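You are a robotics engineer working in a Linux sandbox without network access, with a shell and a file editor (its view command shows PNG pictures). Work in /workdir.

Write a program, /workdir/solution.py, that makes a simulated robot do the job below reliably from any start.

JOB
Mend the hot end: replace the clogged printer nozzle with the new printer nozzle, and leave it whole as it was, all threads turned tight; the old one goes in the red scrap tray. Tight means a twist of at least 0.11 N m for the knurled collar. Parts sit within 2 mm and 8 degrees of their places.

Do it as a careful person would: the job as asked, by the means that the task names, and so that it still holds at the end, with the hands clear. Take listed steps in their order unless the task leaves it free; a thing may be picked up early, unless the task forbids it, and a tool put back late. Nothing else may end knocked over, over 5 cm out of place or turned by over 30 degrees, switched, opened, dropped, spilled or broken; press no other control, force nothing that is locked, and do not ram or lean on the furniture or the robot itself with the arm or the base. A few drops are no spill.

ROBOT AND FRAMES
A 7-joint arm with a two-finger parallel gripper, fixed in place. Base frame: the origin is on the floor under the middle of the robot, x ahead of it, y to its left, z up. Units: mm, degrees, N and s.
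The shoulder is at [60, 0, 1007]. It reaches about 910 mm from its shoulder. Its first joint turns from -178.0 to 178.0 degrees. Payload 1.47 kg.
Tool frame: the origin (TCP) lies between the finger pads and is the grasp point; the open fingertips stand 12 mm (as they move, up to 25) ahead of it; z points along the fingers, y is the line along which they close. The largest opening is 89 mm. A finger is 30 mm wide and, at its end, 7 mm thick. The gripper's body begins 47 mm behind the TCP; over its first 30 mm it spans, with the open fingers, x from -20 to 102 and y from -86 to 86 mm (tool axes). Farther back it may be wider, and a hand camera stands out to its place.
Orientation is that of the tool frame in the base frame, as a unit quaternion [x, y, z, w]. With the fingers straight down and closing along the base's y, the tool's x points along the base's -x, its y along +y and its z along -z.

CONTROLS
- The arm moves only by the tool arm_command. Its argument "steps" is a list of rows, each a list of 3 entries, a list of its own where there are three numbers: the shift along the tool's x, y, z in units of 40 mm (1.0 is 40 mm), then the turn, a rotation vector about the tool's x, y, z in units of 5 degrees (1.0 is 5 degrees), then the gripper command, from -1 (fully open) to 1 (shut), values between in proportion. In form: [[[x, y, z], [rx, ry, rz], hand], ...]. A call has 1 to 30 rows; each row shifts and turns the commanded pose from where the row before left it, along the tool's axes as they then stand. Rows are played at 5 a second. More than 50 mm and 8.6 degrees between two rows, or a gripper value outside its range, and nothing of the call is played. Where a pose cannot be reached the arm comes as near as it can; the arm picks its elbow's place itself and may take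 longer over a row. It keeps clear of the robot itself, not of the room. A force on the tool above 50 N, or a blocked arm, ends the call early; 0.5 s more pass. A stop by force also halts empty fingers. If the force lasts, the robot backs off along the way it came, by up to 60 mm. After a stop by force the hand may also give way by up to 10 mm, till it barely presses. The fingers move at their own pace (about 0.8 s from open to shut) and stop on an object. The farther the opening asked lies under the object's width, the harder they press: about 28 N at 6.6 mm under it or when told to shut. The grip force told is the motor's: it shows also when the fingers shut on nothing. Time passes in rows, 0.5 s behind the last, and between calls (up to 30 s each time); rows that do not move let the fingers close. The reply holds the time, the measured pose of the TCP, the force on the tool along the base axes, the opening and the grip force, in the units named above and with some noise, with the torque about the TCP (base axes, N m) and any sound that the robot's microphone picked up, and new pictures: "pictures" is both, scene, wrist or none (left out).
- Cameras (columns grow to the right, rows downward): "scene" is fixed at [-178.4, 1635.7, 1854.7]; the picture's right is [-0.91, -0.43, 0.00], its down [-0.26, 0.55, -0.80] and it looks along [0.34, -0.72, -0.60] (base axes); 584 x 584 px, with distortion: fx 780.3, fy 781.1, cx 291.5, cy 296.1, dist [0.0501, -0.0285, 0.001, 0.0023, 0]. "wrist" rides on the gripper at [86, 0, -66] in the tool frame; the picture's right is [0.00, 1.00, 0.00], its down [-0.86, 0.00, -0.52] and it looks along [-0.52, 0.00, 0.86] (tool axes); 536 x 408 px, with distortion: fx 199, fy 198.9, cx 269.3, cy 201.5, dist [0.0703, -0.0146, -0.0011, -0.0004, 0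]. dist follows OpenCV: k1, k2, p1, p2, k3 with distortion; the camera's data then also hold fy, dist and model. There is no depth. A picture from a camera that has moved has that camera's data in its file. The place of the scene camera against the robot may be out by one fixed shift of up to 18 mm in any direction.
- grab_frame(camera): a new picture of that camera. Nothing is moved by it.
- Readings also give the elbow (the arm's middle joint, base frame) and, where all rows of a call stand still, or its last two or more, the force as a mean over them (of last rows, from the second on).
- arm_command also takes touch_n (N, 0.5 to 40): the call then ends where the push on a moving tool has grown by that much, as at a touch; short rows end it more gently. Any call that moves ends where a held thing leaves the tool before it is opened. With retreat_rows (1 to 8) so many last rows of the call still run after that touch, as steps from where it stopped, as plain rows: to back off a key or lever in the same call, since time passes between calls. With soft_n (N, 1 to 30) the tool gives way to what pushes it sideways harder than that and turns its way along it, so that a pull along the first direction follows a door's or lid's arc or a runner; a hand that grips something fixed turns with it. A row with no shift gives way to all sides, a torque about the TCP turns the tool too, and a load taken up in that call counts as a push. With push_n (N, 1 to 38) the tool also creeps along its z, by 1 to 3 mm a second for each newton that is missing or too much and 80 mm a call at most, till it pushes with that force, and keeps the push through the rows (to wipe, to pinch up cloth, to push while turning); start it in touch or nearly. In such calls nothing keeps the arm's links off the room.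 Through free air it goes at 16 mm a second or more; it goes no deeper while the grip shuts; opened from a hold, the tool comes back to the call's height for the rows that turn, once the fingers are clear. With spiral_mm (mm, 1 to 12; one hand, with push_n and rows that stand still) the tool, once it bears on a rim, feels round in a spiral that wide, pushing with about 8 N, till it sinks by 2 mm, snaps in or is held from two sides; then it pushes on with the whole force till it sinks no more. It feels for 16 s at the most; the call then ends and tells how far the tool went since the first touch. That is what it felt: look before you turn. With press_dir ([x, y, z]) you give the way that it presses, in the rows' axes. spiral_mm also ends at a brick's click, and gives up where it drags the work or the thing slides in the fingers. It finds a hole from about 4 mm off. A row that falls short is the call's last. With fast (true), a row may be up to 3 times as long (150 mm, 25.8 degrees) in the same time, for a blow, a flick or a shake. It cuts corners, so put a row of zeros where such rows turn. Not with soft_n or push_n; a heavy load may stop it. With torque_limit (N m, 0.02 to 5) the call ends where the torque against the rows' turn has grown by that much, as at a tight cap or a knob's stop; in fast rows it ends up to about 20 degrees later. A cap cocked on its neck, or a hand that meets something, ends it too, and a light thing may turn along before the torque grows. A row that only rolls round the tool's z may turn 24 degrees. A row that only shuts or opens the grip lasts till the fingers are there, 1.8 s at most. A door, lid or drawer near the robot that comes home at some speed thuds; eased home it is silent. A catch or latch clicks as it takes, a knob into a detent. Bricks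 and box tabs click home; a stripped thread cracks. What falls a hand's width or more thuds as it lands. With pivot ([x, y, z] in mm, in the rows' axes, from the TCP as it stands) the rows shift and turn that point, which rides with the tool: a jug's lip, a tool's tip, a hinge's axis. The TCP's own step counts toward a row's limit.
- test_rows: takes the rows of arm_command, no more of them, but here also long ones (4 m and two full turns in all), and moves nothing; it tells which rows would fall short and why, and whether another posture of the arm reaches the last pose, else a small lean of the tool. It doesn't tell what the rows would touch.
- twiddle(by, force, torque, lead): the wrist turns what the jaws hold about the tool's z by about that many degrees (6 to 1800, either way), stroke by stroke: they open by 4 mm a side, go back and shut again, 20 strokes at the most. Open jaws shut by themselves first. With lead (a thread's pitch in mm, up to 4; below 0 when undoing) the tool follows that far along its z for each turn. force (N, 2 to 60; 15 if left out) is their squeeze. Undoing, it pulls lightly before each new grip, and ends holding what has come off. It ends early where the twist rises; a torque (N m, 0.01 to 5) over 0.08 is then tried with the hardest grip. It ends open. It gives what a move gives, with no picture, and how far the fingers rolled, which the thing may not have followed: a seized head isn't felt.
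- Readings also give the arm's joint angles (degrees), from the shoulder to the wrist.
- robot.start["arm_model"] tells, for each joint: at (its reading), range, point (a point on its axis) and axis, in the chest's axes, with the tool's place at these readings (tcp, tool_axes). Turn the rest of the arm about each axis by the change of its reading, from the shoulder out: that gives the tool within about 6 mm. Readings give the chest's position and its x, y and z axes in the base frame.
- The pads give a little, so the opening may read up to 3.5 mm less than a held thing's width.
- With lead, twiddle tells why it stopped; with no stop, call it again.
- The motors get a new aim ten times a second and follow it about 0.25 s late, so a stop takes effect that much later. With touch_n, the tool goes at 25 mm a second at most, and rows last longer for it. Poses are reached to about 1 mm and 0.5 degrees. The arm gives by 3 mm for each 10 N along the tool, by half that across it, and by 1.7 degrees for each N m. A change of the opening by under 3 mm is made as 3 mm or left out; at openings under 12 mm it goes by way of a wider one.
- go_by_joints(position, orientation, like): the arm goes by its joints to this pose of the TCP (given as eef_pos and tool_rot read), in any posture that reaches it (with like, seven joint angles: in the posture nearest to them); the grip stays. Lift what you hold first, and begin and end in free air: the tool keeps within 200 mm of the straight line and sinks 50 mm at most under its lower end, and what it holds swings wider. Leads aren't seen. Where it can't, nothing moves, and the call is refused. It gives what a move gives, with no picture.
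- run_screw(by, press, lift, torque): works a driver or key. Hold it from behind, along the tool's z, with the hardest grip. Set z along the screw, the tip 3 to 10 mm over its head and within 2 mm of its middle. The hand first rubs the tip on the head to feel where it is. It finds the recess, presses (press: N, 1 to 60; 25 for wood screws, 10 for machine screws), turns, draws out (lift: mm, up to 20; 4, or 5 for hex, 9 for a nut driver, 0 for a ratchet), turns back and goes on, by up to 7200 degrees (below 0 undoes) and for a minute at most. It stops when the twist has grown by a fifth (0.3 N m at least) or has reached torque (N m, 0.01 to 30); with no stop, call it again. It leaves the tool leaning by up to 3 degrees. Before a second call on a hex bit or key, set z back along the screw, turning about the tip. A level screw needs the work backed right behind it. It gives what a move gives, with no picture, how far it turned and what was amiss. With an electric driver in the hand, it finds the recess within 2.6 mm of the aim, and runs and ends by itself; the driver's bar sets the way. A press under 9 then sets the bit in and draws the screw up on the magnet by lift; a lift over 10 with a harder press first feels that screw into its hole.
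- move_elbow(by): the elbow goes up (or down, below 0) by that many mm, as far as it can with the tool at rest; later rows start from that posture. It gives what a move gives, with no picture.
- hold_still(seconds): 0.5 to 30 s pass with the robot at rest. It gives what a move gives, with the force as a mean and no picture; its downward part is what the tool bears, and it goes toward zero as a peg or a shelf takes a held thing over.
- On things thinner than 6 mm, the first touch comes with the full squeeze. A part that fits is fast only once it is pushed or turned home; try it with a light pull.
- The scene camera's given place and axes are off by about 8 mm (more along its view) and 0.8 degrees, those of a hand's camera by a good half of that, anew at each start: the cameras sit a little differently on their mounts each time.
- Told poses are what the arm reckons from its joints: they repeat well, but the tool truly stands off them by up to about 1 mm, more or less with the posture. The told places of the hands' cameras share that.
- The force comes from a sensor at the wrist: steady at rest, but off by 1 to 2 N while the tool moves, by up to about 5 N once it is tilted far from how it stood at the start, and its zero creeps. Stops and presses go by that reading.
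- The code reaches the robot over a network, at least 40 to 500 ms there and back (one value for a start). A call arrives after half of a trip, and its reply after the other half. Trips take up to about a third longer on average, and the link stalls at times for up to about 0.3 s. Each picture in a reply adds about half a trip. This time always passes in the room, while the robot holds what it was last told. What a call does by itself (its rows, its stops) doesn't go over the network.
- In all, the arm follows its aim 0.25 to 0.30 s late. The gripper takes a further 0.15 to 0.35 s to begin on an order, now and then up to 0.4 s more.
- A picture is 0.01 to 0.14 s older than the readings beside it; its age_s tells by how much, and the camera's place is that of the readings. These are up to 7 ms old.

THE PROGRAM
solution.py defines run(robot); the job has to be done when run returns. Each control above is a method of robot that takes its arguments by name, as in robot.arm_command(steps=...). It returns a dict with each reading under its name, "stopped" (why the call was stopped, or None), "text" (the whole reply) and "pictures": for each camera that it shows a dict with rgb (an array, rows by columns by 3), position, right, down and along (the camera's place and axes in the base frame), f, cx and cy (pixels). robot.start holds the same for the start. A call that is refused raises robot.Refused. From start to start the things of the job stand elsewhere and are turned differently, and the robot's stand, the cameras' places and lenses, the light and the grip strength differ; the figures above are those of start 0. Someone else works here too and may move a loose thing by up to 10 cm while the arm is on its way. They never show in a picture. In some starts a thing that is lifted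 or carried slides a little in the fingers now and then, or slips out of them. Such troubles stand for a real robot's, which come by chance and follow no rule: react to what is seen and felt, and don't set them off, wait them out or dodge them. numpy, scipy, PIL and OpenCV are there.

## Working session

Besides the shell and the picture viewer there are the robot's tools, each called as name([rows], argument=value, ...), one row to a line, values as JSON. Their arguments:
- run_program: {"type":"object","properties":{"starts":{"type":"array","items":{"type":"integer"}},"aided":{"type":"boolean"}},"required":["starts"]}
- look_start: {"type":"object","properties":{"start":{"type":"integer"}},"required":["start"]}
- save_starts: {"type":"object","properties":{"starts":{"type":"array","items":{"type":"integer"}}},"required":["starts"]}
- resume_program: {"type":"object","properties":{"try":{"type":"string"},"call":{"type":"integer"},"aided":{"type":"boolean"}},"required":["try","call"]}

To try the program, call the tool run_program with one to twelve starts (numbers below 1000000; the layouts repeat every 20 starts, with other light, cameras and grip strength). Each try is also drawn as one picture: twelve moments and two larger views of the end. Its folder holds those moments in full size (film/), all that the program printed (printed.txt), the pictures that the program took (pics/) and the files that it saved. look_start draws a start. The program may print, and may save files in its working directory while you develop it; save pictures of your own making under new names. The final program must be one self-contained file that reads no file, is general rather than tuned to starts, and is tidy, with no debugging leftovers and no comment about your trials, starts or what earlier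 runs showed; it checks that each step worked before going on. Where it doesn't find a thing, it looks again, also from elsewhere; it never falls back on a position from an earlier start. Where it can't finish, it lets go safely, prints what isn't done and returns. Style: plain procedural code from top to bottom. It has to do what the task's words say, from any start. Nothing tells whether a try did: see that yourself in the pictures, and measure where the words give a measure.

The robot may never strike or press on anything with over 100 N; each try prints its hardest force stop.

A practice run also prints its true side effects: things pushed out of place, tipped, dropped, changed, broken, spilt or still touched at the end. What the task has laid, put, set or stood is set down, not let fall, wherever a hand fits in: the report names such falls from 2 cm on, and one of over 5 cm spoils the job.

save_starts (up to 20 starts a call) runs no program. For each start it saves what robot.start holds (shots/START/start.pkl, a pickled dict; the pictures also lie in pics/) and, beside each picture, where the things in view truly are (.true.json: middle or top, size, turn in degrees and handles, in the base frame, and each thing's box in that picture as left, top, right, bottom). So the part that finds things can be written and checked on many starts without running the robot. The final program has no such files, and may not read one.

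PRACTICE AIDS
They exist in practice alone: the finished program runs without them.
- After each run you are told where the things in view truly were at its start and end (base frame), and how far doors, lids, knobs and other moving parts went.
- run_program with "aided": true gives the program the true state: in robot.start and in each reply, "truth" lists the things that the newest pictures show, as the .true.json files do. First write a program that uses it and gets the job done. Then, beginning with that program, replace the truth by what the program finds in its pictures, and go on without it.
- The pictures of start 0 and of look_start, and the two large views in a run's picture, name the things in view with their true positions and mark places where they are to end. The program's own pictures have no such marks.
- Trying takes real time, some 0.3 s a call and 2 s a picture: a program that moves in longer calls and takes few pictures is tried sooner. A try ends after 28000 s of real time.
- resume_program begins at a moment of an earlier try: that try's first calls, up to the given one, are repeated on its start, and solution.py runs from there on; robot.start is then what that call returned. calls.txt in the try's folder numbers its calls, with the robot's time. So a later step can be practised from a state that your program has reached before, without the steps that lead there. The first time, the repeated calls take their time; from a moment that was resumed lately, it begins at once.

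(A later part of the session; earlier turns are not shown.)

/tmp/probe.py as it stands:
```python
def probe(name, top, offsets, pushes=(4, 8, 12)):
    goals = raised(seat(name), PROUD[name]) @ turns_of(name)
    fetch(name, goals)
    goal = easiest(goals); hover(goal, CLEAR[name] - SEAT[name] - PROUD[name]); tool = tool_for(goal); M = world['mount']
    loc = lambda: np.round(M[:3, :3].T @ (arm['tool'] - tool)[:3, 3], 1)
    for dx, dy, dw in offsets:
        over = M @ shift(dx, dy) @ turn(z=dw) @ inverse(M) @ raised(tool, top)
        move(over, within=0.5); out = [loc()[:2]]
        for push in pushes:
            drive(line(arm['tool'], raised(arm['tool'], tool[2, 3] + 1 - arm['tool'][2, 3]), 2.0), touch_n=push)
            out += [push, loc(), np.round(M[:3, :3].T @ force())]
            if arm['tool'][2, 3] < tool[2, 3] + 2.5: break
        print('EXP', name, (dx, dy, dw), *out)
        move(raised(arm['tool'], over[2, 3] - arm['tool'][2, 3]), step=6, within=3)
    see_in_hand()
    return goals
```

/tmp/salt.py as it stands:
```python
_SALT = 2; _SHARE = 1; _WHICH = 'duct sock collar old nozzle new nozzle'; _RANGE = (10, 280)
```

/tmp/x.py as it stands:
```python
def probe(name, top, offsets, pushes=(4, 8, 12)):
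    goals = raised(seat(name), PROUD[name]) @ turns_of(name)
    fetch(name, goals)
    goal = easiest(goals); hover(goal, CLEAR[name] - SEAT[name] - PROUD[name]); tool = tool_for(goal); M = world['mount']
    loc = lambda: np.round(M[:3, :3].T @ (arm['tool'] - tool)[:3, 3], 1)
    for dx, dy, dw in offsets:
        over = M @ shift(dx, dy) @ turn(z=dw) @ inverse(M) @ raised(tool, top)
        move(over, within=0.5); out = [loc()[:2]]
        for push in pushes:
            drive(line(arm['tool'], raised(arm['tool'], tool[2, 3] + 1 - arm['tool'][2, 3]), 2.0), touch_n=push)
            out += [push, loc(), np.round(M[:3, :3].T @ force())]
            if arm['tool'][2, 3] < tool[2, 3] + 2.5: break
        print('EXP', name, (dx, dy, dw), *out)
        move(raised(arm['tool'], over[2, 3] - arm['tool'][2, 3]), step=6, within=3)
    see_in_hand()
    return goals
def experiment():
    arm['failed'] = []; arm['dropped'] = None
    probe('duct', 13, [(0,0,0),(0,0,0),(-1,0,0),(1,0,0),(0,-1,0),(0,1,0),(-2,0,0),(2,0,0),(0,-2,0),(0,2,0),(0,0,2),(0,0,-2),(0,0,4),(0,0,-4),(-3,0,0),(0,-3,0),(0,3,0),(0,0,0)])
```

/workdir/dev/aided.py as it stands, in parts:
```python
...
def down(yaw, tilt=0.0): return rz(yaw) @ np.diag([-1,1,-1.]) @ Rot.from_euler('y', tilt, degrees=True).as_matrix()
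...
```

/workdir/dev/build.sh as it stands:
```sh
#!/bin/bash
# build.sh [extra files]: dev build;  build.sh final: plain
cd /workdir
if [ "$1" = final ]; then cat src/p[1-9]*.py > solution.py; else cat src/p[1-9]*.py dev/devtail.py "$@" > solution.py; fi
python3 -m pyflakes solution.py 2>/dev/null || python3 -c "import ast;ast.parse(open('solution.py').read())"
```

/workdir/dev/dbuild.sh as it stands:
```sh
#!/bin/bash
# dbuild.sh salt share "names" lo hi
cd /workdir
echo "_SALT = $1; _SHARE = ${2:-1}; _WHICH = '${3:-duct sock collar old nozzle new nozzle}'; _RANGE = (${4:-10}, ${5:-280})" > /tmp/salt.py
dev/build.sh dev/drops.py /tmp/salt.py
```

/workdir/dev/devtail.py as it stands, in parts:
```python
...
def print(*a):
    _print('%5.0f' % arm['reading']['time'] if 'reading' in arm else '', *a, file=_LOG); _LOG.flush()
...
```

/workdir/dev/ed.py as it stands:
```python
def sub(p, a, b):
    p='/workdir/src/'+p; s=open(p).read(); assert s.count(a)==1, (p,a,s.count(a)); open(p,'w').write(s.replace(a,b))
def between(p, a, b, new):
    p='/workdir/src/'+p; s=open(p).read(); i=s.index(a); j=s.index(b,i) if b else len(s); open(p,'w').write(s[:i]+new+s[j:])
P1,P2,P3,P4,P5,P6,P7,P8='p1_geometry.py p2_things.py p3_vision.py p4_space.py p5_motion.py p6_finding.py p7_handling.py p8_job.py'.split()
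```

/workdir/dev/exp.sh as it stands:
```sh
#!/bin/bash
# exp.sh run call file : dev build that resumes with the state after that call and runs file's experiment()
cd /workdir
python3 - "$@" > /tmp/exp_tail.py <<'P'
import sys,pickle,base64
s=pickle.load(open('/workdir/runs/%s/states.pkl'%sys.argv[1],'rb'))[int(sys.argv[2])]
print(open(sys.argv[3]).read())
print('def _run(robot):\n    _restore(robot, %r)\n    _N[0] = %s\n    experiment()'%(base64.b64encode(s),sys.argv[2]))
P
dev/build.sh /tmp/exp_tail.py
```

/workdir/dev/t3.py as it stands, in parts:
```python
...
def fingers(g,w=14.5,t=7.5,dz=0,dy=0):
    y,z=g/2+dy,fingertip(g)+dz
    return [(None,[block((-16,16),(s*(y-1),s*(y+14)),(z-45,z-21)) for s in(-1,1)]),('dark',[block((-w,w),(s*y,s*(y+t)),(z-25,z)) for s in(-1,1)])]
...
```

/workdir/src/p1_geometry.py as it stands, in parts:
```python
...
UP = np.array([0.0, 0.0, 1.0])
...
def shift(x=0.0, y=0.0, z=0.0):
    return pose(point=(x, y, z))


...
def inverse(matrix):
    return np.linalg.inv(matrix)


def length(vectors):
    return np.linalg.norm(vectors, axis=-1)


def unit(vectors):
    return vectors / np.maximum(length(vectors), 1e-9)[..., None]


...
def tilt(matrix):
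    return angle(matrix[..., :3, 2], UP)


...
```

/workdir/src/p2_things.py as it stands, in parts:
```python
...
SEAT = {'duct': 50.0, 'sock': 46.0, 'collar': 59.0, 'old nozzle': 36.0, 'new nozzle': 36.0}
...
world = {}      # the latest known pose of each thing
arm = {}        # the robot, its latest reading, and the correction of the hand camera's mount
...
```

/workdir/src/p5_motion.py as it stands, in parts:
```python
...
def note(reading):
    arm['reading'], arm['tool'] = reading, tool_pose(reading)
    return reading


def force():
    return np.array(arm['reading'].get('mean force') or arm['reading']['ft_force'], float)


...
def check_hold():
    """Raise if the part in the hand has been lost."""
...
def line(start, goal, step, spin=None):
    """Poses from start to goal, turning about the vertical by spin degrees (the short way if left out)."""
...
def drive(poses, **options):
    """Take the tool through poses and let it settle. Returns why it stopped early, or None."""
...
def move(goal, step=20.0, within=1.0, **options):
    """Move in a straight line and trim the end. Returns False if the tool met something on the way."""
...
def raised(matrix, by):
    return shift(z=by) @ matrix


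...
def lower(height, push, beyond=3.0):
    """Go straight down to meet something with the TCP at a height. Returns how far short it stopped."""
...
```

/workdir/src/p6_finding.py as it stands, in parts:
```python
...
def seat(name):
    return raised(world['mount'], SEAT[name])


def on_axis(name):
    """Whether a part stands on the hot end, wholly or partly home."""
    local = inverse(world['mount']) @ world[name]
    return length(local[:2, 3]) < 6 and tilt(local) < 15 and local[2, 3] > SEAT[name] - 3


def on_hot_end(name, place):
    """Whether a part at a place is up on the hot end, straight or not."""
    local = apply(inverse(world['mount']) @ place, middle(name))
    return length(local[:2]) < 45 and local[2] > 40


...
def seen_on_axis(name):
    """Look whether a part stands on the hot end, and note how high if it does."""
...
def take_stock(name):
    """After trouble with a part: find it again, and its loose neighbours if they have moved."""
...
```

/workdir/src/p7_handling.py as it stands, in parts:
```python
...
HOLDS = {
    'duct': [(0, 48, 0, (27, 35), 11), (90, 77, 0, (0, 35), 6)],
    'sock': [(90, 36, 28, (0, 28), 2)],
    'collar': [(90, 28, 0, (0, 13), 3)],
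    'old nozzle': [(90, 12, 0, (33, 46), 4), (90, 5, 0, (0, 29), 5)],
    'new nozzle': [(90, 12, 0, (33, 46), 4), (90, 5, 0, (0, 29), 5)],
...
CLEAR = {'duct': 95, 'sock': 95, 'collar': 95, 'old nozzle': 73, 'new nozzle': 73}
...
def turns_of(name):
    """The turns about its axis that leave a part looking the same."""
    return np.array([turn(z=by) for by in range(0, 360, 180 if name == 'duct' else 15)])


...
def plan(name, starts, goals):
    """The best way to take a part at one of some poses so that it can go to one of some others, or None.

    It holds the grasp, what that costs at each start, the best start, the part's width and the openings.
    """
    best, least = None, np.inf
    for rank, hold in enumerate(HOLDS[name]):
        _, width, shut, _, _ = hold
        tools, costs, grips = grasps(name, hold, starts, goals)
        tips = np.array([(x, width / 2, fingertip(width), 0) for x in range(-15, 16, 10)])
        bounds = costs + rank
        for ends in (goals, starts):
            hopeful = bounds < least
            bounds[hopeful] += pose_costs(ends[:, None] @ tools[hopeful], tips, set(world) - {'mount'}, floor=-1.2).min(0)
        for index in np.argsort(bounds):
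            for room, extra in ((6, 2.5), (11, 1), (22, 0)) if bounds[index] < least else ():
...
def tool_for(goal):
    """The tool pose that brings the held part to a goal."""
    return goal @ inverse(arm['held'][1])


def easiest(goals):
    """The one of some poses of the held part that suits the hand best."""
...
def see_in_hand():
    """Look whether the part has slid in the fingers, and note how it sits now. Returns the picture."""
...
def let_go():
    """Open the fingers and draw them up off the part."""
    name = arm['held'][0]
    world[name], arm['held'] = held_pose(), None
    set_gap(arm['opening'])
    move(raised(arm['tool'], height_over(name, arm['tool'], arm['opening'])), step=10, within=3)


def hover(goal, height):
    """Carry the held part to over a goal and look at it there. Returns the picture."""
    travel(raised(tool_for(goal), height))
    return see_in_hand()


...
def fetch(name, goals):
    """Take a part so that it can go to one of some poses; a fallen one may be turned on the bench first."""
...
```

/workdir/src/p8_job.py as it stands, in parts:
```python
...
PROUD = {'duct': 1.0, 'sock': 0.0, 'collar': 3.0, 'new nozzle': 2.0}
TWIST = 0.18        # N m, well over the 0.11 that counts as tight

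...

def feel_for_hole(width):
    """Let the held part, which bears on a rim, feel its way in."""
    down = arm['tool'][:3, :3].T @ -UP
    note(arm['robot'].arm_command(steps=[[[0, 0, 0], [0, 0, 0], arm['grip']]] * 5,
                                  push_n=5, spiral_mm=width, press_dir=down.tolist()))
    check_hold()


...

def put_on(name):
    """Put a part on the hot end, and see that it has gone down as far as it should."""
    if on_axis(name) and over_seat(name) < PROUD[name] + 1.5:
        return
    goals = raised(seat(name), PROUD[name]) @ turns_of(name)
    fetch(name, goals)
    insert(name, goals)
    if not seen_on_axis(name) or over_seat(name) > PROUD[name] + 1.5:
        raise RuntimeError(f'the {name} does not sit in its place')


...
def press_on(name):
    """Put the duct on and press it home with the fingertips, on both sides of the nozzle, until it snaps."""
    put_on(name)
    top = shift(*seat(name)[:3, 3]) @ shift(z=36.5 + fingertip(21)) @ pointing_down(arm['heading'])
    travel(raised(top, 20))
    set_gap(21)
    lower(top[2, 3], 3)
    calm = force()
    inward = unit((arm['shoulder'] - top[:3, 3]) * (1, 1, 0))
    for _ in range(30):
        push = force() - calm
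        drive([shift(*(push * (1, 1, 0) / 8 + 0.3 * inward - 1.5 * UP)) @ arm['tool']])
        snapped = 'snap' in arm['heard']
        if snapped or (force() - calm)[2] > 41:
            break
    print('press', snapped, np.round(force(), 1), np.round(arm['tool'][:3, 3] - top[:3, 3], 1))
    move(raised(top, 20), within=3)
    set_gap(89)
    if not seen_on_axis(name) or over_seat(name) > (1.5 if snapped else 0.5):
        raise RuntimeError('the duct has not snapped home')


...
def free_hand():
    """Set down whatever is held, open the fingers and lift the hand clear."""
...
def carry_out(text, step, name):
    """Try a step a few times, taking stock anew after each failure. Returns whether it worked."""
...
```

View /workdir/dev/m.png

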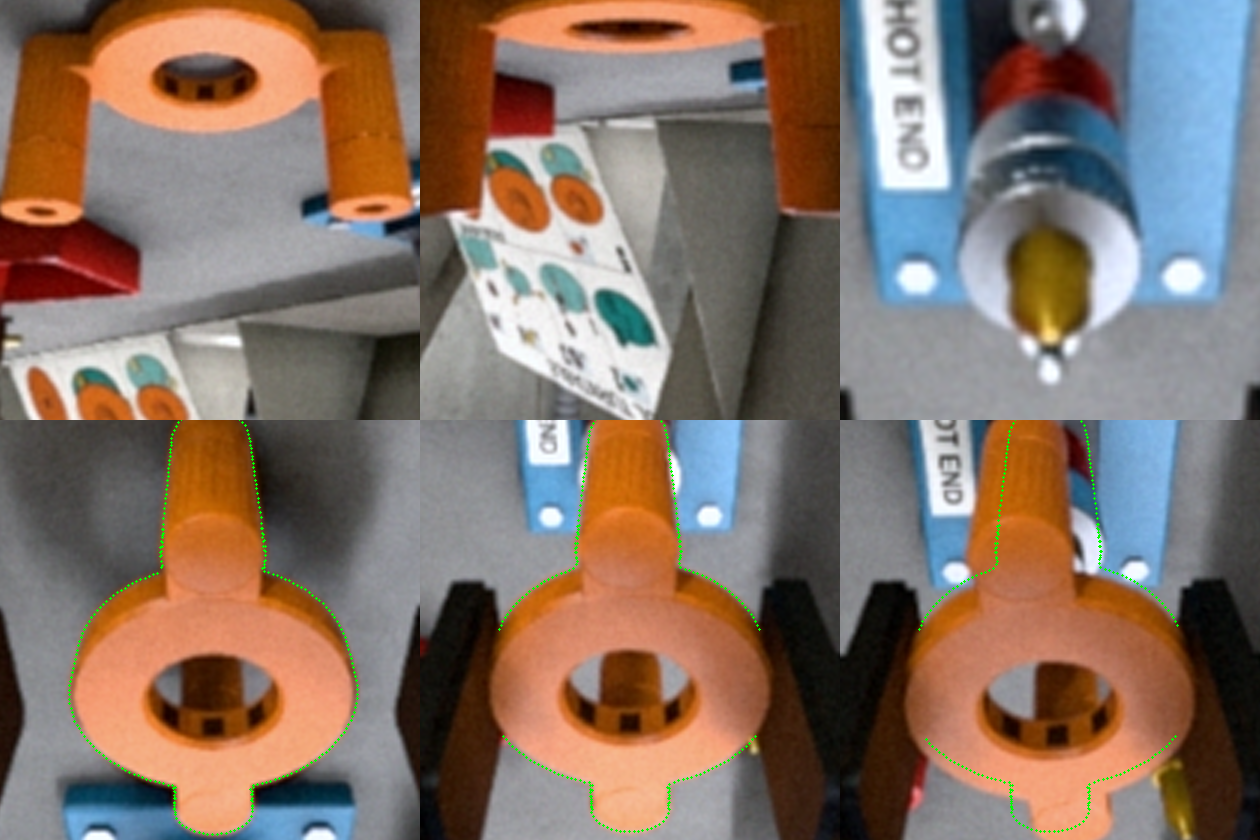

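```bash
cd /workdir; cat /tmp/probe.py - > /tmp/x.py <<'P'
def experiment():
    arm['failed'] = []; arm['dropped'] = None
    HOLDS['duct'] = HOLDS['duct'][1:]
    probe('duct', 13, [(0,0,0),(0,0,0)] + [(x,y,0) for x in (-1.6,-.8,0,.8,1.6) for y in (-1.6,-.8,0,.8,1.6)] + [(0,0,0)], (3, 6))
P
dev/exp.sh 015_start3 96 /tmp/x.py
```

```text
(no output)
```

resume_program(try="015_start3", call=96, aided=true)

```text
start 3: the program ran to its end; ended at 483 s after 160 calls; force stops 0; side effects: he duct is still touched; picture: runs/032_start3/film.png
truly, at the start (base frame, mm): new printer nozzle middle [506.0, 177.0, 756.0], turned 8.0 degrees; blue silicone sock middle [460.0, 300.0, 791.0], turned -90.0 degrees; orange cooling duct middle [460.0, 300.0, 798.0], turned -90.0 degrees; clogged printer nozzle middle [460.0, 300.0, 793.0], turned -90.0 degrees; red scrap tray top [351.0, 134.0, 734.0], turned -126.0 degrees; red scrap tray middle [351.0, 134.0, 741.0], turned -126.0 degrees; nozzle stand middle [470.0, 560.0, 748.0], turned -90.0 degrees
truly, at the end (base frame, mm): new printer nozzle middle [506.0, 177.0, 756.0], turned 8.0 degrees; blue silicone sock middle [341.0, 300.0, 744.0], turned -86.0 degrees; knurled collar middle [361.0, 400.0, 736.0], turned -91.0 degrees; orange cooling duct middle [461.0, 300.0, 813.0], turned -90.0 degrees; clogged printer nozzle middle [350.0, 134.0, 760.0], turned -114.0 degrees; red scrap tray top [351.0, 134.0, 734.0], turned -126.0 degrees; red scrap tray middle [351.0, 134.0, 741.0], turned -126.0 degrees; nozzle stand middle [470.0, 560.0, 748.0], turned -90.0 degrees; control unit leaflet middle [681.0, 115.0, 863.0], turned 90.0 degrees; hot end leaflet middle [700.0, 528.0,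 850.0], turned -92.0 degrees; power supply middle [890.0, 300.0, 758.0], turned 90.0 degrees; stepper driver middle [859.0, 116.0, 749.0], turned 90.0 degrees
```

```bash
cd /workdir; r=$(ls runs | tail -1); echo $r; grep 'EXP\|in hand\|Error\|take' runs/$r/log.txt | grep -v '  call\|  pic' | cut -c1-200 | sed 's/  */ /g'
```

```text
032_start3
 266 take duct 1.02 tilt 0 lean 0.0 [-0. -0. 29.9] 89
 284 in hand duct 0.94 0.6 [ 0.2 -0. -0.2] [-0. 0.2 0.4]
 292 EXP duct (0, 0, 0) [-0.3 -0.8] 3 [-0.8 -0.6 6.6] [0. 0. 0.] 6 [-0.7 -0.7 6.4] [ 0. -0. 1.]
 297 EXP duct (0, 0, 0) [-0. 0.3] 3 [-0.2 -0.2 1.6] [-0. 0. -0.]
 303 EXP duct (-1.6, -1.6, 0) [-1.3 -1.8] 3 [-1.6 -1.5 7.4] [0. 0. 0.] 6 [-1.8 -1. 7.4] [ 0. -0. 0.]
 309 EXP duct (-1.6, -0.8, 0) [-1.6 -0.8] 3 [-1.4 -1. 7.2] [1. 0. 0.] 6 [-1.3 -0.9 7.1] [ 1. -0. 1.]
 316 EXP duct (-1.6, 0, 0) [-1.7 0.5] 3 [-1.1 0.4 7.5] [-0. -0. 0.] 6 [-1.1 0.3 7.4] [-0. 0. 0.]
 321 EXP duct (-1.6, 0.8, 0) [-1.5 0.7] 3 [-1.2 0.6 7.2] [ 0. -0. -0.] 6 [-1.3 0.6 7.2] [ 0. -0. 0.]
 326 EXP duct (-1.6, 1.6, 0) [-1.7 2.1] 3 [-1.4 2.1 7.7] [0. 0. 0.] 6 [-1.7 2.3 7.7] [-0. 0. 0.]
 335 EXP duct (-0.8, -1.6, 0) [-0.3 -0.9] 3 [-0. -0.8 6.1] [0. 0. 0.] 6 [ 0.1 -0.7 5.7] [ 0. 1. -0.]
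 341 EXP duct (-0.8, -0.8, 0) [-0.8 -0.6] 3 [-0.4 -0.4 6.3] [0. 0. 0.] 6 [-0.4 -0.2 6.4] [-0. -0. 0.]
 350 EXP duct (-0.8, 0, 0) [-1. 0.1] 3 [-1.1 0.2 7.2] [ 0. -0. 0.] 6 [-1. 0.2 7.1] [-0. 0. 0.]
 359 EXP duct (-0.8, 0.8, 0) [-0.8 1.2] 3 [-0.9 0.4 6.8] [-0. 0. 1.] 6 [-0.9 0.4 6.8] [-0. 0. 1.]
 364 EXP duct (-0.8, 1.6, 0) [-0.9 1.7] 3 [-0.4 1.7 7.7] [0. 0. 0.] 6 [-0.2 1.5 7.5] [-0. -0. 0.]
 372 EXP duct (0, -1.6, 0) [ 1.1 -1.4] 3 [ 0.4 -0.8 0.5] [-0. 1. 1.]
 378 EXP duct (0, -0.8, 0) [-0. -0.6] 3 [ 0.1 -0.7 1.5] [-0. 0. 0.]
 387 EXP duct (0, 0, 0) [-0.1 -0.2] 3 [-0.2 -0.3 6.1] [-0. -0. -0.] 6 [-0.2 -0.1 6.1] [-0. 0. 0.]
 394 EXP duct (0, 0.8, 0) [0.4 0.7] 3 [ 0.2 -0.1 6.2] [-0. -0. -0.] 6 [-0.1 0.1 6.3] [-1. 0. 0.]
 400 EXP duct (0, 1.6, 0) [0.3 1.6] 3 [-0.1 1.1 7.3] [-0. -0. 0.] 6 [-0.2 1.2 7.3] [-1. 0. 0.]
 405 EXP duct (0.8, -1.6, 0) [ 1. -1.3] 3 [ 0.7 -0.6 1.9] [-2. 2. 1.]
 413 EXP duct (0.8, -0.8, 0) [ 0.8 -0.9] 3 [ 0.5 -0.8 2. ] [-2. 2. 0.]
 421 EXP duct (0.8, 0, 0) [ 0.6 -1.2] 3 [ 0.4 -0.7 1.5] [-0. 0. 0.]
 427 EXP duct (0.8, 0.8, 0) [0.6 0.6] 3 [0.7 0.4 6.7] [-0. -1. -0.] 6 [0.8 0.7 7. ] [ 0. -0. 1.]
 436 EXP duct (0.8, 1.6, 0) [0.8 1.6] 3 [1. 1.8 7.6] [ 0. -0. 0.] 6 [0.9 2. 7.4] [-0. 0. 0.]
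 445 EXP duct (1.6, -1.6, 0) [ 1.5 -1.5] 3 [ 0.3 -0.8 5.5] [-2. 1. -0.] 6 [ 0.5 -0.8 1.5] [-1. 0. 0.]
 451 EXP duct (1.6, -0.8, 0) [ 1.6 -0.9] 3 [ 1.5 -0.8 6.7] [-1. 0. 0.] 6 [ 1.2 -0.8 6.4] [-0. 0. 1.]
 460 EXP duct (1.6, 0, 0) [ 1. -0.3] 3 [ 0.3 -0.3 6. ] [-0. -0. 1.] 6 [ 0.3 -0.2 6.1] [-0. -1. 1.]
 466 EXP duct (1.6, 0.8, 0) [1.3 0.7] 3 [1.2 0.7 6.6] [-0. -0. 0.] 6 [0.3 0.4 6.2] [ 0. -1. 0.]
 472 EXP duct (1.6, 1.6, 0) [1.8 1.5] 3 [1.7 2. 7.7] [-1. 0. 1.] 6 [1.7 1.9 7.7] [-0. -0. 1.]
 481 EXP duct (0, 0, 0) [0.1 0.3] 3 [-0.5 0.4 6.2] [-0. -0. 0.] 6 [-0.4 0.3 6.2] [-0. 0. 1.]
 483 in hand duct 0.93 1.0 [-0.1 0. -0.6] [-0. -1. 0.1]
```

```bash
cd /workdir; cat > /tmp/probe2.py <<'P'
def probe2(name, top, offsets, modes):
    goals = raised(seat(name), PROUD[name]) @ turns_of(name)
    fetch(name, goals)
    goal = easiest(goals); hover(goal, CLEAR[name] - SEAT[name] - PROUD[name]); tool = tool_for(goal); M = world['mount']
    loc = lambda: np.round(M[:3, :3].T @ (arm['tool'] - tool)[:3, 3], 1)
    for mode in modes:
      for dx, dy in offsets:
        over = M @ shift(dx, dy) @ inverse(M) @ raised(tool, top)
        move(over, within=0.8)
        drive(line(arm['tool'], raised(arm['tool'], tool[2, 3] - arm['tool'][2, 3]), 2.0), touch_n=3); out = [loc()]
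        if arm['tool'][2, 3] > tool[2, 3] + 2.5:
            t0 = arm['reading']['time']; down = arm['tool'][:3, :3].T @ -UP
            note(arm['robot'].arm_command(steps=[[[0, 0, 0], [0, 0, 0], arm['grip']]] * mode[0], press_dir=down.tolist(), **mode[1]))
            out += ['->', loc(), np.round(M[:3, :3].T @ force()), round(arm['reading']['time'] - t0), 'rot', round(float(np.degrees(np.linalg.norm(cv2.Rodrigues((inverse(tool) @ arm['tool'])[:3, :3])[0]))), 1)]
        print('EXP', name, mode, *out)
        move(raised(arm['tool'], over[2, 3] - arm['tool'][2, 3]), step=6, within=3)
      move(raised(tool, top), within=0.8); see_in_hand()
    return goals
P
cat /tmp/probe2.py - > /tmp/x.py <<'P'
def experiment():
    arm['failed'] = []; arm['dropped'] = None
    HOLDS['duct'] = HOLDS['duct'][1:]
    offs = [(0.5 + r * np.cos(a), -0.75 + r * np.sin(a)) for r, n in ((1.2, 4), (2.0, 4)) for a in np.arange(n) * 2 * np.pi / n + r]
    probe2('duct', 13, offs, [(5, dict(push_n=5, spiral_mm=2)), (12, dict(push_n=6, soft_n=1)), (5, dict(push_n=5, spiral_mm=3))])
P
dev/exp.sh 015_start3 96 /tmp/x.py
```

```text
(no output)
```

resume_program(try="015_start3", call=96, aided=true)

```text
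start 3: the program ran to its end; ended at 532 s after 123 calls; force stops 0; side effects: he duct is still touched; picture: runs/033_start3/film.png
truly, at the start (base frame, mm): new printer nozzle middle [506.0, 177.0, 756.0], turned 8.0 degrees; blue silicone sock middle [460.0, 300.0, 791.0], turned -90.0 degrees; orange cooling duct middle [460.0, 300.0, 798.0], turned -90.0 degrees; clogged printer nozzle middle [460.0, 300.0, 793.0], turned -90.0 degrees; red scrap tray top [351.0, 134.0, 734.0], turned -126.0 degrees; red scrap tray middle [351.0, 134.0, 741.0], turned -126.0 degrees; nozzle stand middle [470.0, 560.0, 748.0], turned -90.0 degrees
truly, at the end (base frame, mm): new printer nozzle middle [506.0, 177.0, 756.0], turned 8.0 degrees; blue silicone sock middle [341.0, 300.0, 744.0], turned -86.0 degrees; knurled collar middle [361.0, 400.0, 736.0], turned -91.0 degrees; orange cooling duct middle [461.0, 300.0, 813.0], turned -89.0 degrees; clogged printer nozzle middle [350.0, 134.0, 760.0], turned -114.0 degrees; red scrap tray top [351.0, 134.0, 734.0], turned -126.0 degrees; red scrap tray middle [351.0, 134.0, 741.0], turned -126.0 degrees; nozzle stand middle [470.0, 560.0, 748.0], turned -90.0 degrees; control unit leaflet middle [681.0, 115.0, 863.0], turned 90.0 degrees; hot end leaflet middle [700.0, 528.0, 850.0], turned -92.0 degrees; power supply middle [890.0, 300.0, 758.0], turned 90.0 degrees; stepper driver middle [859.0, 116.0, 749.0], turned 90.0 degrees
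```

```bash
cd /workdir; r=$(ls runs | tail -1); echo $r; grep 'EXP\|in hand\|Error\|take' runs/$r/log.txt | grep -v '  call\|  pic' | sed "s/  */ /g; s/'push_n': //; s/EXP duct//" | cut -c1-130
```

```text
033_start3
 266 take duct 1.02 tilt 0 lean 0.0 [-0. -0. 29.9] 89
 284 in hand duct 0.95 0.7 [ 0.4 -0. 0.1] [-0. 0.2 0.4]
 292  (5, {5, 'spiral_mm': 2}) [1. 0.2 7.7] -> [ 0.4 -0.9 -0.2] [-1. -1. 4.] 6 rot 0.3
 302  (5, {5, 'spiral_mm': 2}) [-1.1 -0.2 7.5] -> [ 0.4 -1.3 -0.1] [ 1. -1. 4.] 5 rot 0.7
 326  (5, {5, 'spiral_mm': 2}) [-0.4 -1.3 6.9] -> [-0.1 -0.4 -0.8] [-0. 0. 4.] 18 rot 0.9
 334  (5, {5, 'spiral_mm': 2}) [ 0.6 -1. 6.5] -> [ 0.5 -0.5 -1. ] [-1. 0. 4.] 4 rot 1.4
 346  (5, {5, 'spiral_mm': 2}) [-0.7 0.3 7.8] -> [ 0.2 -0.3 -0.6] [ 1. -2. 4.] 7 rot 1.4
 356  (5, {5, 'spiral_mm': 2}) [-0.8 -0.9 7.2] -> [ 0.3 -0.5 -0.9] [1. 0. 4.] 6 rot 1.4
 365  (5, {5, 'spiral_mm': 2}) [ 1.8 -2.3 7.6] -> [ 0. -0.8 -0.7] [-0. 1. 4.] 4 rot 1.9
 375  (5, {5, 'spiral_mm': 2}) [1.7 0.3 7.8] -> [ 0. -0.7 -1.1] [-1. -0. 4.] 6 rot 1.4
 379 in hand duct 0.91 1.3 [-0.4 0. -0.3] [ 0.3 -0.3 -1.1]
 385  (12, {6, 'soft_n': 1}) [0.7 0.2 6.7] -> [-0.3 0. 5.7] [-0. -0. 5.] 3 rot 1.3
 394  (12, {6, 'soft_n': 1}) [-1.1 -0.5 7. ] -> [-0.3 -0.3 5.8] [ 1. -0. 5.] 3 rot 0.4
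 403  (12, {6, 'soft_n': 1}) [-0.3 -0.8 6.5] -> [-0.2 -0.5 6. ] [1. 1. 5.] 3 rot 0.2
 411  (12, {6, 'soft_n': 1}) [ 0.4 -0.4 5.9] -> [ 0.1 -0.2 5.7] [-0. 0. 5.] 3 rot 0.5
 420  (12, {6, 'soft_n': 1}) [-0.1 1.2 6.9] -> [-0.6 0.5 5.7] [ 0. -1. 5.] 3 rot 1.2
 428  (12, {6, 'soft_n': 1}) [-1.1 -1.1 7. ] -> [ 0. -0.6 5.8] [1. 0. 5.] 3 rot 0.7
 436  (12, {6, 'soft_n': 1}) [ 1.3 -1.5 7. ] -> [ 0.9 -1. 1.1] [-0. 2. 4.] 3 rot 1.9
 444  (12, {6, 'soft_n': 1}) [1.8 0.7 7.3] -> [0.8 0.5 6.7] [-1. -1. 5.] 3 rot 1.2
 448 in hand duct 0.92 1.5 [-0.4 -0. -0.6] [ 0.3 -0.5 -1.1]
 457  (5, {5, 'spiral_mm': 3}) [0.8 0.1 6. ] -> [ 0. -1. -1.] [-1. -1. 4.] 6 rot 1.6
 466  (5, {5, 'spiral_mm': 3}) [-0.5 0.1 6. ] -> [-0.3 -0.8 -1.4] [ 1. -1. 4.] 5 rot 1.6
 477  (5, {5, 'spiral_mm': 3}) [ 0.3 -0.7 6.2] -> [ 0.2 -0.6 -1.3] [2. 1. 4.] 6 rot 1.0
 487  (5, {5, 'spiral_mm': 3}) [ 0.9 -0.5 6.1] -> [ 0.4 -0.6 -1.4] [-1. 1. 4.] 6 rot 1.6
 496  (5, {5, 'spiral_mm': 3}) [0.2 0.5 6.8] -> [-0.2 -0.4 -1. ] [ 1. -1. 4.] 4 rot 1.2
 509  (5, {5, 'spiral_mm': 3}) [-0.2 -0.8 6. ] -> [ 0.5 -0.6 -1.3] [1. 1. 4.] 7 rot 1.4
 517  (5, {5, 'spiral_mm': 3}) [ 2. -2.2 7.3] -> [ 0.4 -0.6 -1.5] [-0. 0. 4.] 4 rot 1.3
 528  (5, {5, 'spiral_mm': 3}) [ 1.9 -0.2 6.7] -> [-0.2 -0.9 -1.2] [-1. 0. 4.] 6 rot 1.4
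 532 in hand duct 0.93 1.4 [-0.4 0. -0.9] [ 0.1 -0.3 -0.8]
```

```bash
cd /workdir/dev; cat > e_.py <<'P'
from ed import *
sub(P7,'''    best, least = None, np.inf
    for rank, hold in enumerate(HOLDS[name]):
''','''    best, least, holds = None, np.inf, HOLDS[name]
    if name == 'duct' and on_hot_end(name, goals[0]):
        holds = holds[1:]       # only held by its legs does it stay straight enough to find its pins
    for rank, hold in enumerate(holds):
''')
sub(P6,'''    return length(local[:2, 3]) < 6 and tilt(local) < 15 and local[2, 3] > SEAT[name] - 3
''','''    in_line = name != 'duct' or abs(local[1, 0]) < 0.07
    return length(local[:2, 3]) < 3 and tilt(local) < 10 and local[2, 3] > SEAT[name] - 3 and in_line
''')
between(P8,'def feel_for_hole','def put_on','''def feel_for_seat(name, height):
    """Lower the held part till the TCP is at a height, feeling round where it meets a rim. Returns whether it got there."""
    start = arm['tool']
    for _ in range(2):
        if lower(height, 4) < 2.5:
            break
        print('early', name, round(arm['tool'][2, 3] - height, 1))
        note(arm['robot'].arm_command(steps=[[[0, 0, 0], [0, 0, 0], arm['grip']]] * 5, push_n=5, spiral_mm=SPIRAL[name],
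                                      press_dir=(-UP @ arm['tool'][:3, :3]).tolist()))
        check_hold()
        if arm['tool'][2, 3] < height + 2.5 or length((arm['tool'] - start)[:2, 3]) > 4.5:
            break
    print('insert', name, round(arm['tool'][2, 3] - height, 1), np.round((arm['tool'] - start)[:2, 3], 1))
    return arm['tool'][2, 3] < height + 4 and length((arm['tool'] - start)[:2, 3]) < 4.5


def insert(name, goals):
    """Lower the held part onto its seat with a light push, and let go of it.

    Where it doesn't go on, it is also tried to either side, the way that it can slide in the fingers.
    """
    goal = easiest(goals)
    clear = CLEAR[name] - SEAT[name] - PROUD[name]
    for aside in (0, 0, 3.5, -3.5):
        hover(goal, clear)
        tool = shift(*unit(np.cross(UP, tool_for(goal)[:3, 1])) * aside) @ tool_for(goal)
        if length((raised(tool, clear) - arm['tool'])[:3, 3]) > 0.8:
            move(raised(tool, clear), within=0.8)
        if feel_for_seat(name, tool[2, 3]):
            return let_go()
        move(raised(arm['tool'], tool[2, 3] + clear - arm['tool'][2, 3]), step=6, within=3)
    raise RuntimeError(f'the {name} does not go on')


''')
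sub(P8,"TWIST = 0.18 ","SPIRAL = {'duct': 3, 'sock': 3, 'collar': 3, 'new nozzle': 2}       # how widely a part feels for its seat\nTWIST = 0.18 ")
sub(P8,'''        if snapped or (force() - calm)[2] > 41:
''','''        astray = length((arm['tool'] - top)[:2, 3]) > 3 or arm['reading']['grasp_force'] > 5
        if snapped or astray or (force() - calm)[2] > 41:
''')
P
python3 e_.py; cd ..; grep -h 'drive<press_on' runs/01[3-8]*/log.txt runs/027*/log.txt | awk '{print $NF, $(NF-1), $(NF-2), $(NF-3)}' | sort | uniq -c | sort -k2,2 | tail -15
cat > /tmp/probe3.py <<'P'
def probe3(name, offsets):
    goals = raised(seat(name), PROUD[name]) @ turns_of(name); top = CLEAR[name] - SEAT[name] - PROUD[name]
    fetch(name, goals)
    goal = easiest(goals); hover(goal, top); tool = tool_for(goal); M = world['mount']
    loc = lambda: np.round(M[:3, :3].T @ (arm['tool'] - tool)[:3, 3], 1)
    for dx, dy in offsets:
        over = M @ shift(dx, dy) @ inverse(M) @ raised(tool, top)
        move(over, within=0.8); a = loc()[:2]; t0 = arm['reading']['time']
        ok = feel_for_seat(name, tool[2, 3])
        print('EXP', name, a, ok, loc(), round(arm['reading']['time'] - t0))
        move(raised(arm['tool'], over[2, 3] - arm['tool'][2, 3]), step=6, within=3)
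    insert(name, goals); seen_on_axis(name)
P
cat /tmp/probe3.py - > /tmp/x.py <<'P'
def experiment():
    arm['failed'] = []; arm['dropped'] = None
    offs = [(0.5 + r * np.cos(a), -0.75 + r * np.sin(a)) for r, n in ((1.2, 4), (2.0, 4), (2.8, 4)) for a in np.arange(n) * 2 * np.pi / n + r]
    for name, step in (('new nozzle', put_on), ('collar', screw_on), ('sock', put_on), ('duct', press_on)):
        try: probe3(name, offs if name != 'duct' else offs[-4:])
        except RuntimeError as e: print('Error', e); free_hand(); take_stock(name)
        carry_out('x', step, name)
P
dev/exp.sh 015_start3 96 /tmp/x.py
```

```text
      1 0.9 20.7 gap 16.98]
      1 0.9 20.7 gap 18.31]
      1 0.9 20.7 gap 20.96]
      1 1.0 20.8 gap 16.2]
      1 1.1 20.8 gap 20.61]
      1 1.1 21.4 gap 16.4]
      1 1.2 20.8 gap 18.84]
      1 1.3 20.8 gap 11.51]
      1 1.3 21.4 gap 19.13]
      1 1.5 21.6 gap 20.89]
      1 1.9 20.7 gap 22.81]
      1 snap heard: 1.5 21.3
      1 snap heard: 1.6 21.8
      1 snap heard: 1.8 21.3
      1 snap heard: 2.3 21.2
```

resume_program(try="015_start3", call=96, aided=true)

```text
start 3: the program ran to its end; ended at 1073 s after 300 calls; force stops 0; side effects: none; picture: runs/034_start3/film.png
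truly, at the start (base frame, mm): new printer nozzle middle [506.0, 177.0, 756.0], turned 8.0 degrees; blue silicone sock middle [460.0, 300.0, 791.0], turned -90.0 degrees; orange cooling duct middle [460.0, 300.0, 798.0], turned -90.0 degrees; clogged printer nozzle middle [460.0, 300.0, 793.0], turned -90.0 degrees; red scrap tray top [351.0, 134.0, 734.0], turned -126.0 degrees; red scrap tray middle [351.0, 134.0, 741.0], turned -126.0 degrees; nozzle stand middle [470.0, 560.0, 748.0], turned -90.0 degrees
truly, at the end (base frame, mm): new printer nozzle middle [460.0, 300.0, 793.0], turned -9.0 degrees; blue silicone sock middle [460.0, 300.0, 791.0], turned -82.0 degrees; orange cooling duct middle [460.0, 300.0, 798.0], turned -90.0 degrees; clogged printer nozzle middle [350.0, 134.0, 760.0], turned -114.0 degrees; red scrap tray top [351.0, 134.0, 734.0], turned -126.0 degrees; red scrap tray middle [351.0, 134.0, 741.0], turned -126.0 degrees; nozzle stand middle [470.0, 560.0, 748.0], turned -90.0 degrees; control unit leaflet middle [681.0, 115.0, 863.0], turned 90.0 degrees; hot end leaflet middle [700.0, 528.0, 850.0], turned -92.0 degrees; power supply middle [890.0, 300.0, 758.0], turned 90.0 degrees
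```

```bash
cd /workdir; r=$(ls runs | tail -1); echo $r; grep 'EXP\|in hand\|Error\|early\|Trying\|press\|on axis' runs/$r/log.txt | grep -v '  call\|  pic' | sed "s/  */ /g; s/new nozzle/nn/; s/\(on axis [a-z]* .....\).*\] \[/\1 [/" | cut -c1-90 | awk '/early/{e=e" e"$NF; next} {print $0 e; e=""}'
```

```text
034_start3
 281 in hand nn 0.69 1.1 [-0.1 0.2 0.3] [-0.4 -1.8 -0.9]
 287 EXP nn [0.5 0.5] True [ 0.8 -0.2 -2.7] 5
 295 EXP nn [-1. -0.4] True [-0.3 -0.4 0.6] 5
 303 EXP nn [ 0.1 -1.5] True [ 0.5 -1. 0.2] 4
 328 EXP nn [ 1.8 -1.4] True [ 0.1 0.7 -3.1] 22 e4.2
 339 EXP nn [0.3 1. ] True [ 0.5 -0.1 -3.2] 8 e26.4
 354 EXP nn [-1.3 -1.6] True [ 0.3 0.2 -3.3] 11 e10.3
 367 EXP nn [ 0.9 -2.5] True [-0.3 -0.9 -3.4] 9 e26.5
 382 EXP nn [2.6 0.2] True [ 0.1 -0.3 -3.5] 10 e26.4
 395 EXP nn [-2.7 -0.1] True [ 0.2 -0.5 -3.7] 9 e26.4
 410 EXP nn [-0.8 -3.6] True [ 0.3 -0.2 -3.9] 11 e26.4
 423 EXP nn [ 2.9 -1.3] True [ 0.8 0. -4. ] 9 e26.0
 437 EXP nn [1.2 2.3] True [ 0.3 0. -4. ] 10 e26.1
 442 in hand nn 0.66 1.3 [-0.6 0.1 -0.4] [-0.2 -1.3 -0.4]
 453 on axis nn [0.79 [ 0.1 0. -0.2]
 468 in hand collar 0.97 1.6 [-1. -0. 0.8] [-0. -0.9 -1.2]
 474 EXP collar [0.6 0.4] True [-0. -0.2 -0. ] 4
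 483 EXP collar [-0.4 -0.8] True [-0. -0.2 0.4] 4
 491 EXP collar [ 0.2 -1.9] True [-0.1 -0.4 0.6] 4
 500 EXP collar [ 1.7 -1.9] True [ 0.6 -0.5 2.4] 5
 515 EXP collar [0.2 1.2] True [ 0.1 -0.2 0.8] 11 e2.7
 528 EXP collar [-1.8 -1.6] True [-0.8 -0.2 0.6] 10 e3.0
 545 EXP collar [ 1.3 -2.7] True [ 0.8 -0.2 0.5] 13 e12.3
 560 EXP collar [ 2.1 -0.1] True [ 0.7 -0.3 0.5] 11 e2.8
 572 EXP collar [-2.8 0.3] True [ 0.2 -0.4 0.8] 8 e14.5
 587 EXP collar [-0.4 -2.9] True [ 0.3 -0.6 0.5] 12 e11.7
 602 EXP collar [ 2.6 -1.2] True [ 1.2 -0.2 0.3] 12 e7.8
 613 EXP collar [1.7 1.8] True [ 1.3 -0.1 0.6] 8 e12.7
 618 in hand collar 0.97 1.7 [ 0.2 -0. 1.4] [-0.3 -1. -0.7]
 628 on axis collar [0.81 [-0.4 -0.1 2.8]
 714 on axis collar [0.81 [-0. -0. -0.8]
 731 in hand sock 0.42 1.0 [-0.7 0.1 0.4] [ 0.1 0.6 -0.1]
 739 EXP sock [0.4 0.5] True [ 0.7 0.3 -0.8] 7
 749 EXP sock [-0.4 -0.1] True [-0.6 -0.2 -0.7] 6
 764 EXP sock [-0.4 -1.8] True [-0. -0.9 -0.8] 11 e25.4
 794 EXP sock [ 1.5 -1.4] True [ 1. -0.2 -1.1] 26 e11.4
 810 EXP sock [0.3 0.8] True [ 1.3 -0.4 -0.3] 11 e25.5
 829 EXP sock [-1.1 -1.2] True [ 0.5 -1.4 -0.1] 15 e25.7
 847 EXP sock [ 1.4 -2.3] True [ 1.6 0.1 -0.8] 13 e25.2
 862 EXP sock [2.8 0.2] True [ 0.7 -1.2 -0.5] 11 e25.4
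 880 EXP sock [-2.3 -0.1] True [ 0.6 -0.3 -0.8] 13 e24.9
 897 EXP sock [-0. -3.2] True [ 0.4 -0.7 -0.6] 14 e25.7
 913 EXP sock [ 3. -2.] True [ 0.5 -0. -1. ] 12 e25.7
 932 EXP sock [1.6 1.4] True [ 0.1 -0.6 -0.6] 15 e25.4
 938 in hand sock 0.92 1.9 [-1.1 -0. 0.1] [ 0.1 -2.4 0.1]
 950 on axis sock [0.84 [-0.1 -0. -1.3]
 967 in hand duct 0.91 0.4 [ 0. 0. -0.] [-0. 0.3 0.4]
 983 EXP duct [-2.2 0.7] True [ 0.5 -0.8 -0.5] 13 e8.3
 998 EXP duct [-0.4 -3.3] True [-0.1 -1.1 -0.4] 11 e8.2
 1012 EXP duct [ 3. -1.8] True [ 0.3 -0.7 -0.7] 11 e7.0
 1026 EXP duct [1.8 1.4] True [-0. -0.6 -0.8] 10 e7.8
 1031 in hand duct 0.9 0.6 [-0.1 -0. -0.4] [-0.2 0.1 0.4]
 1049 on axis duct [0.96 [ 0. -0.3 1.1] e5.9
 1066 press True [-2.6 -1.3 20.4] [-0.1 0.2 -1.8]
 1073 on axis duct [0.97 [-0.2 -0. -0.3]
```

```bash
cd /workdir; dev/dbuild.sh 11 0.3
```

```text
(no output)
```

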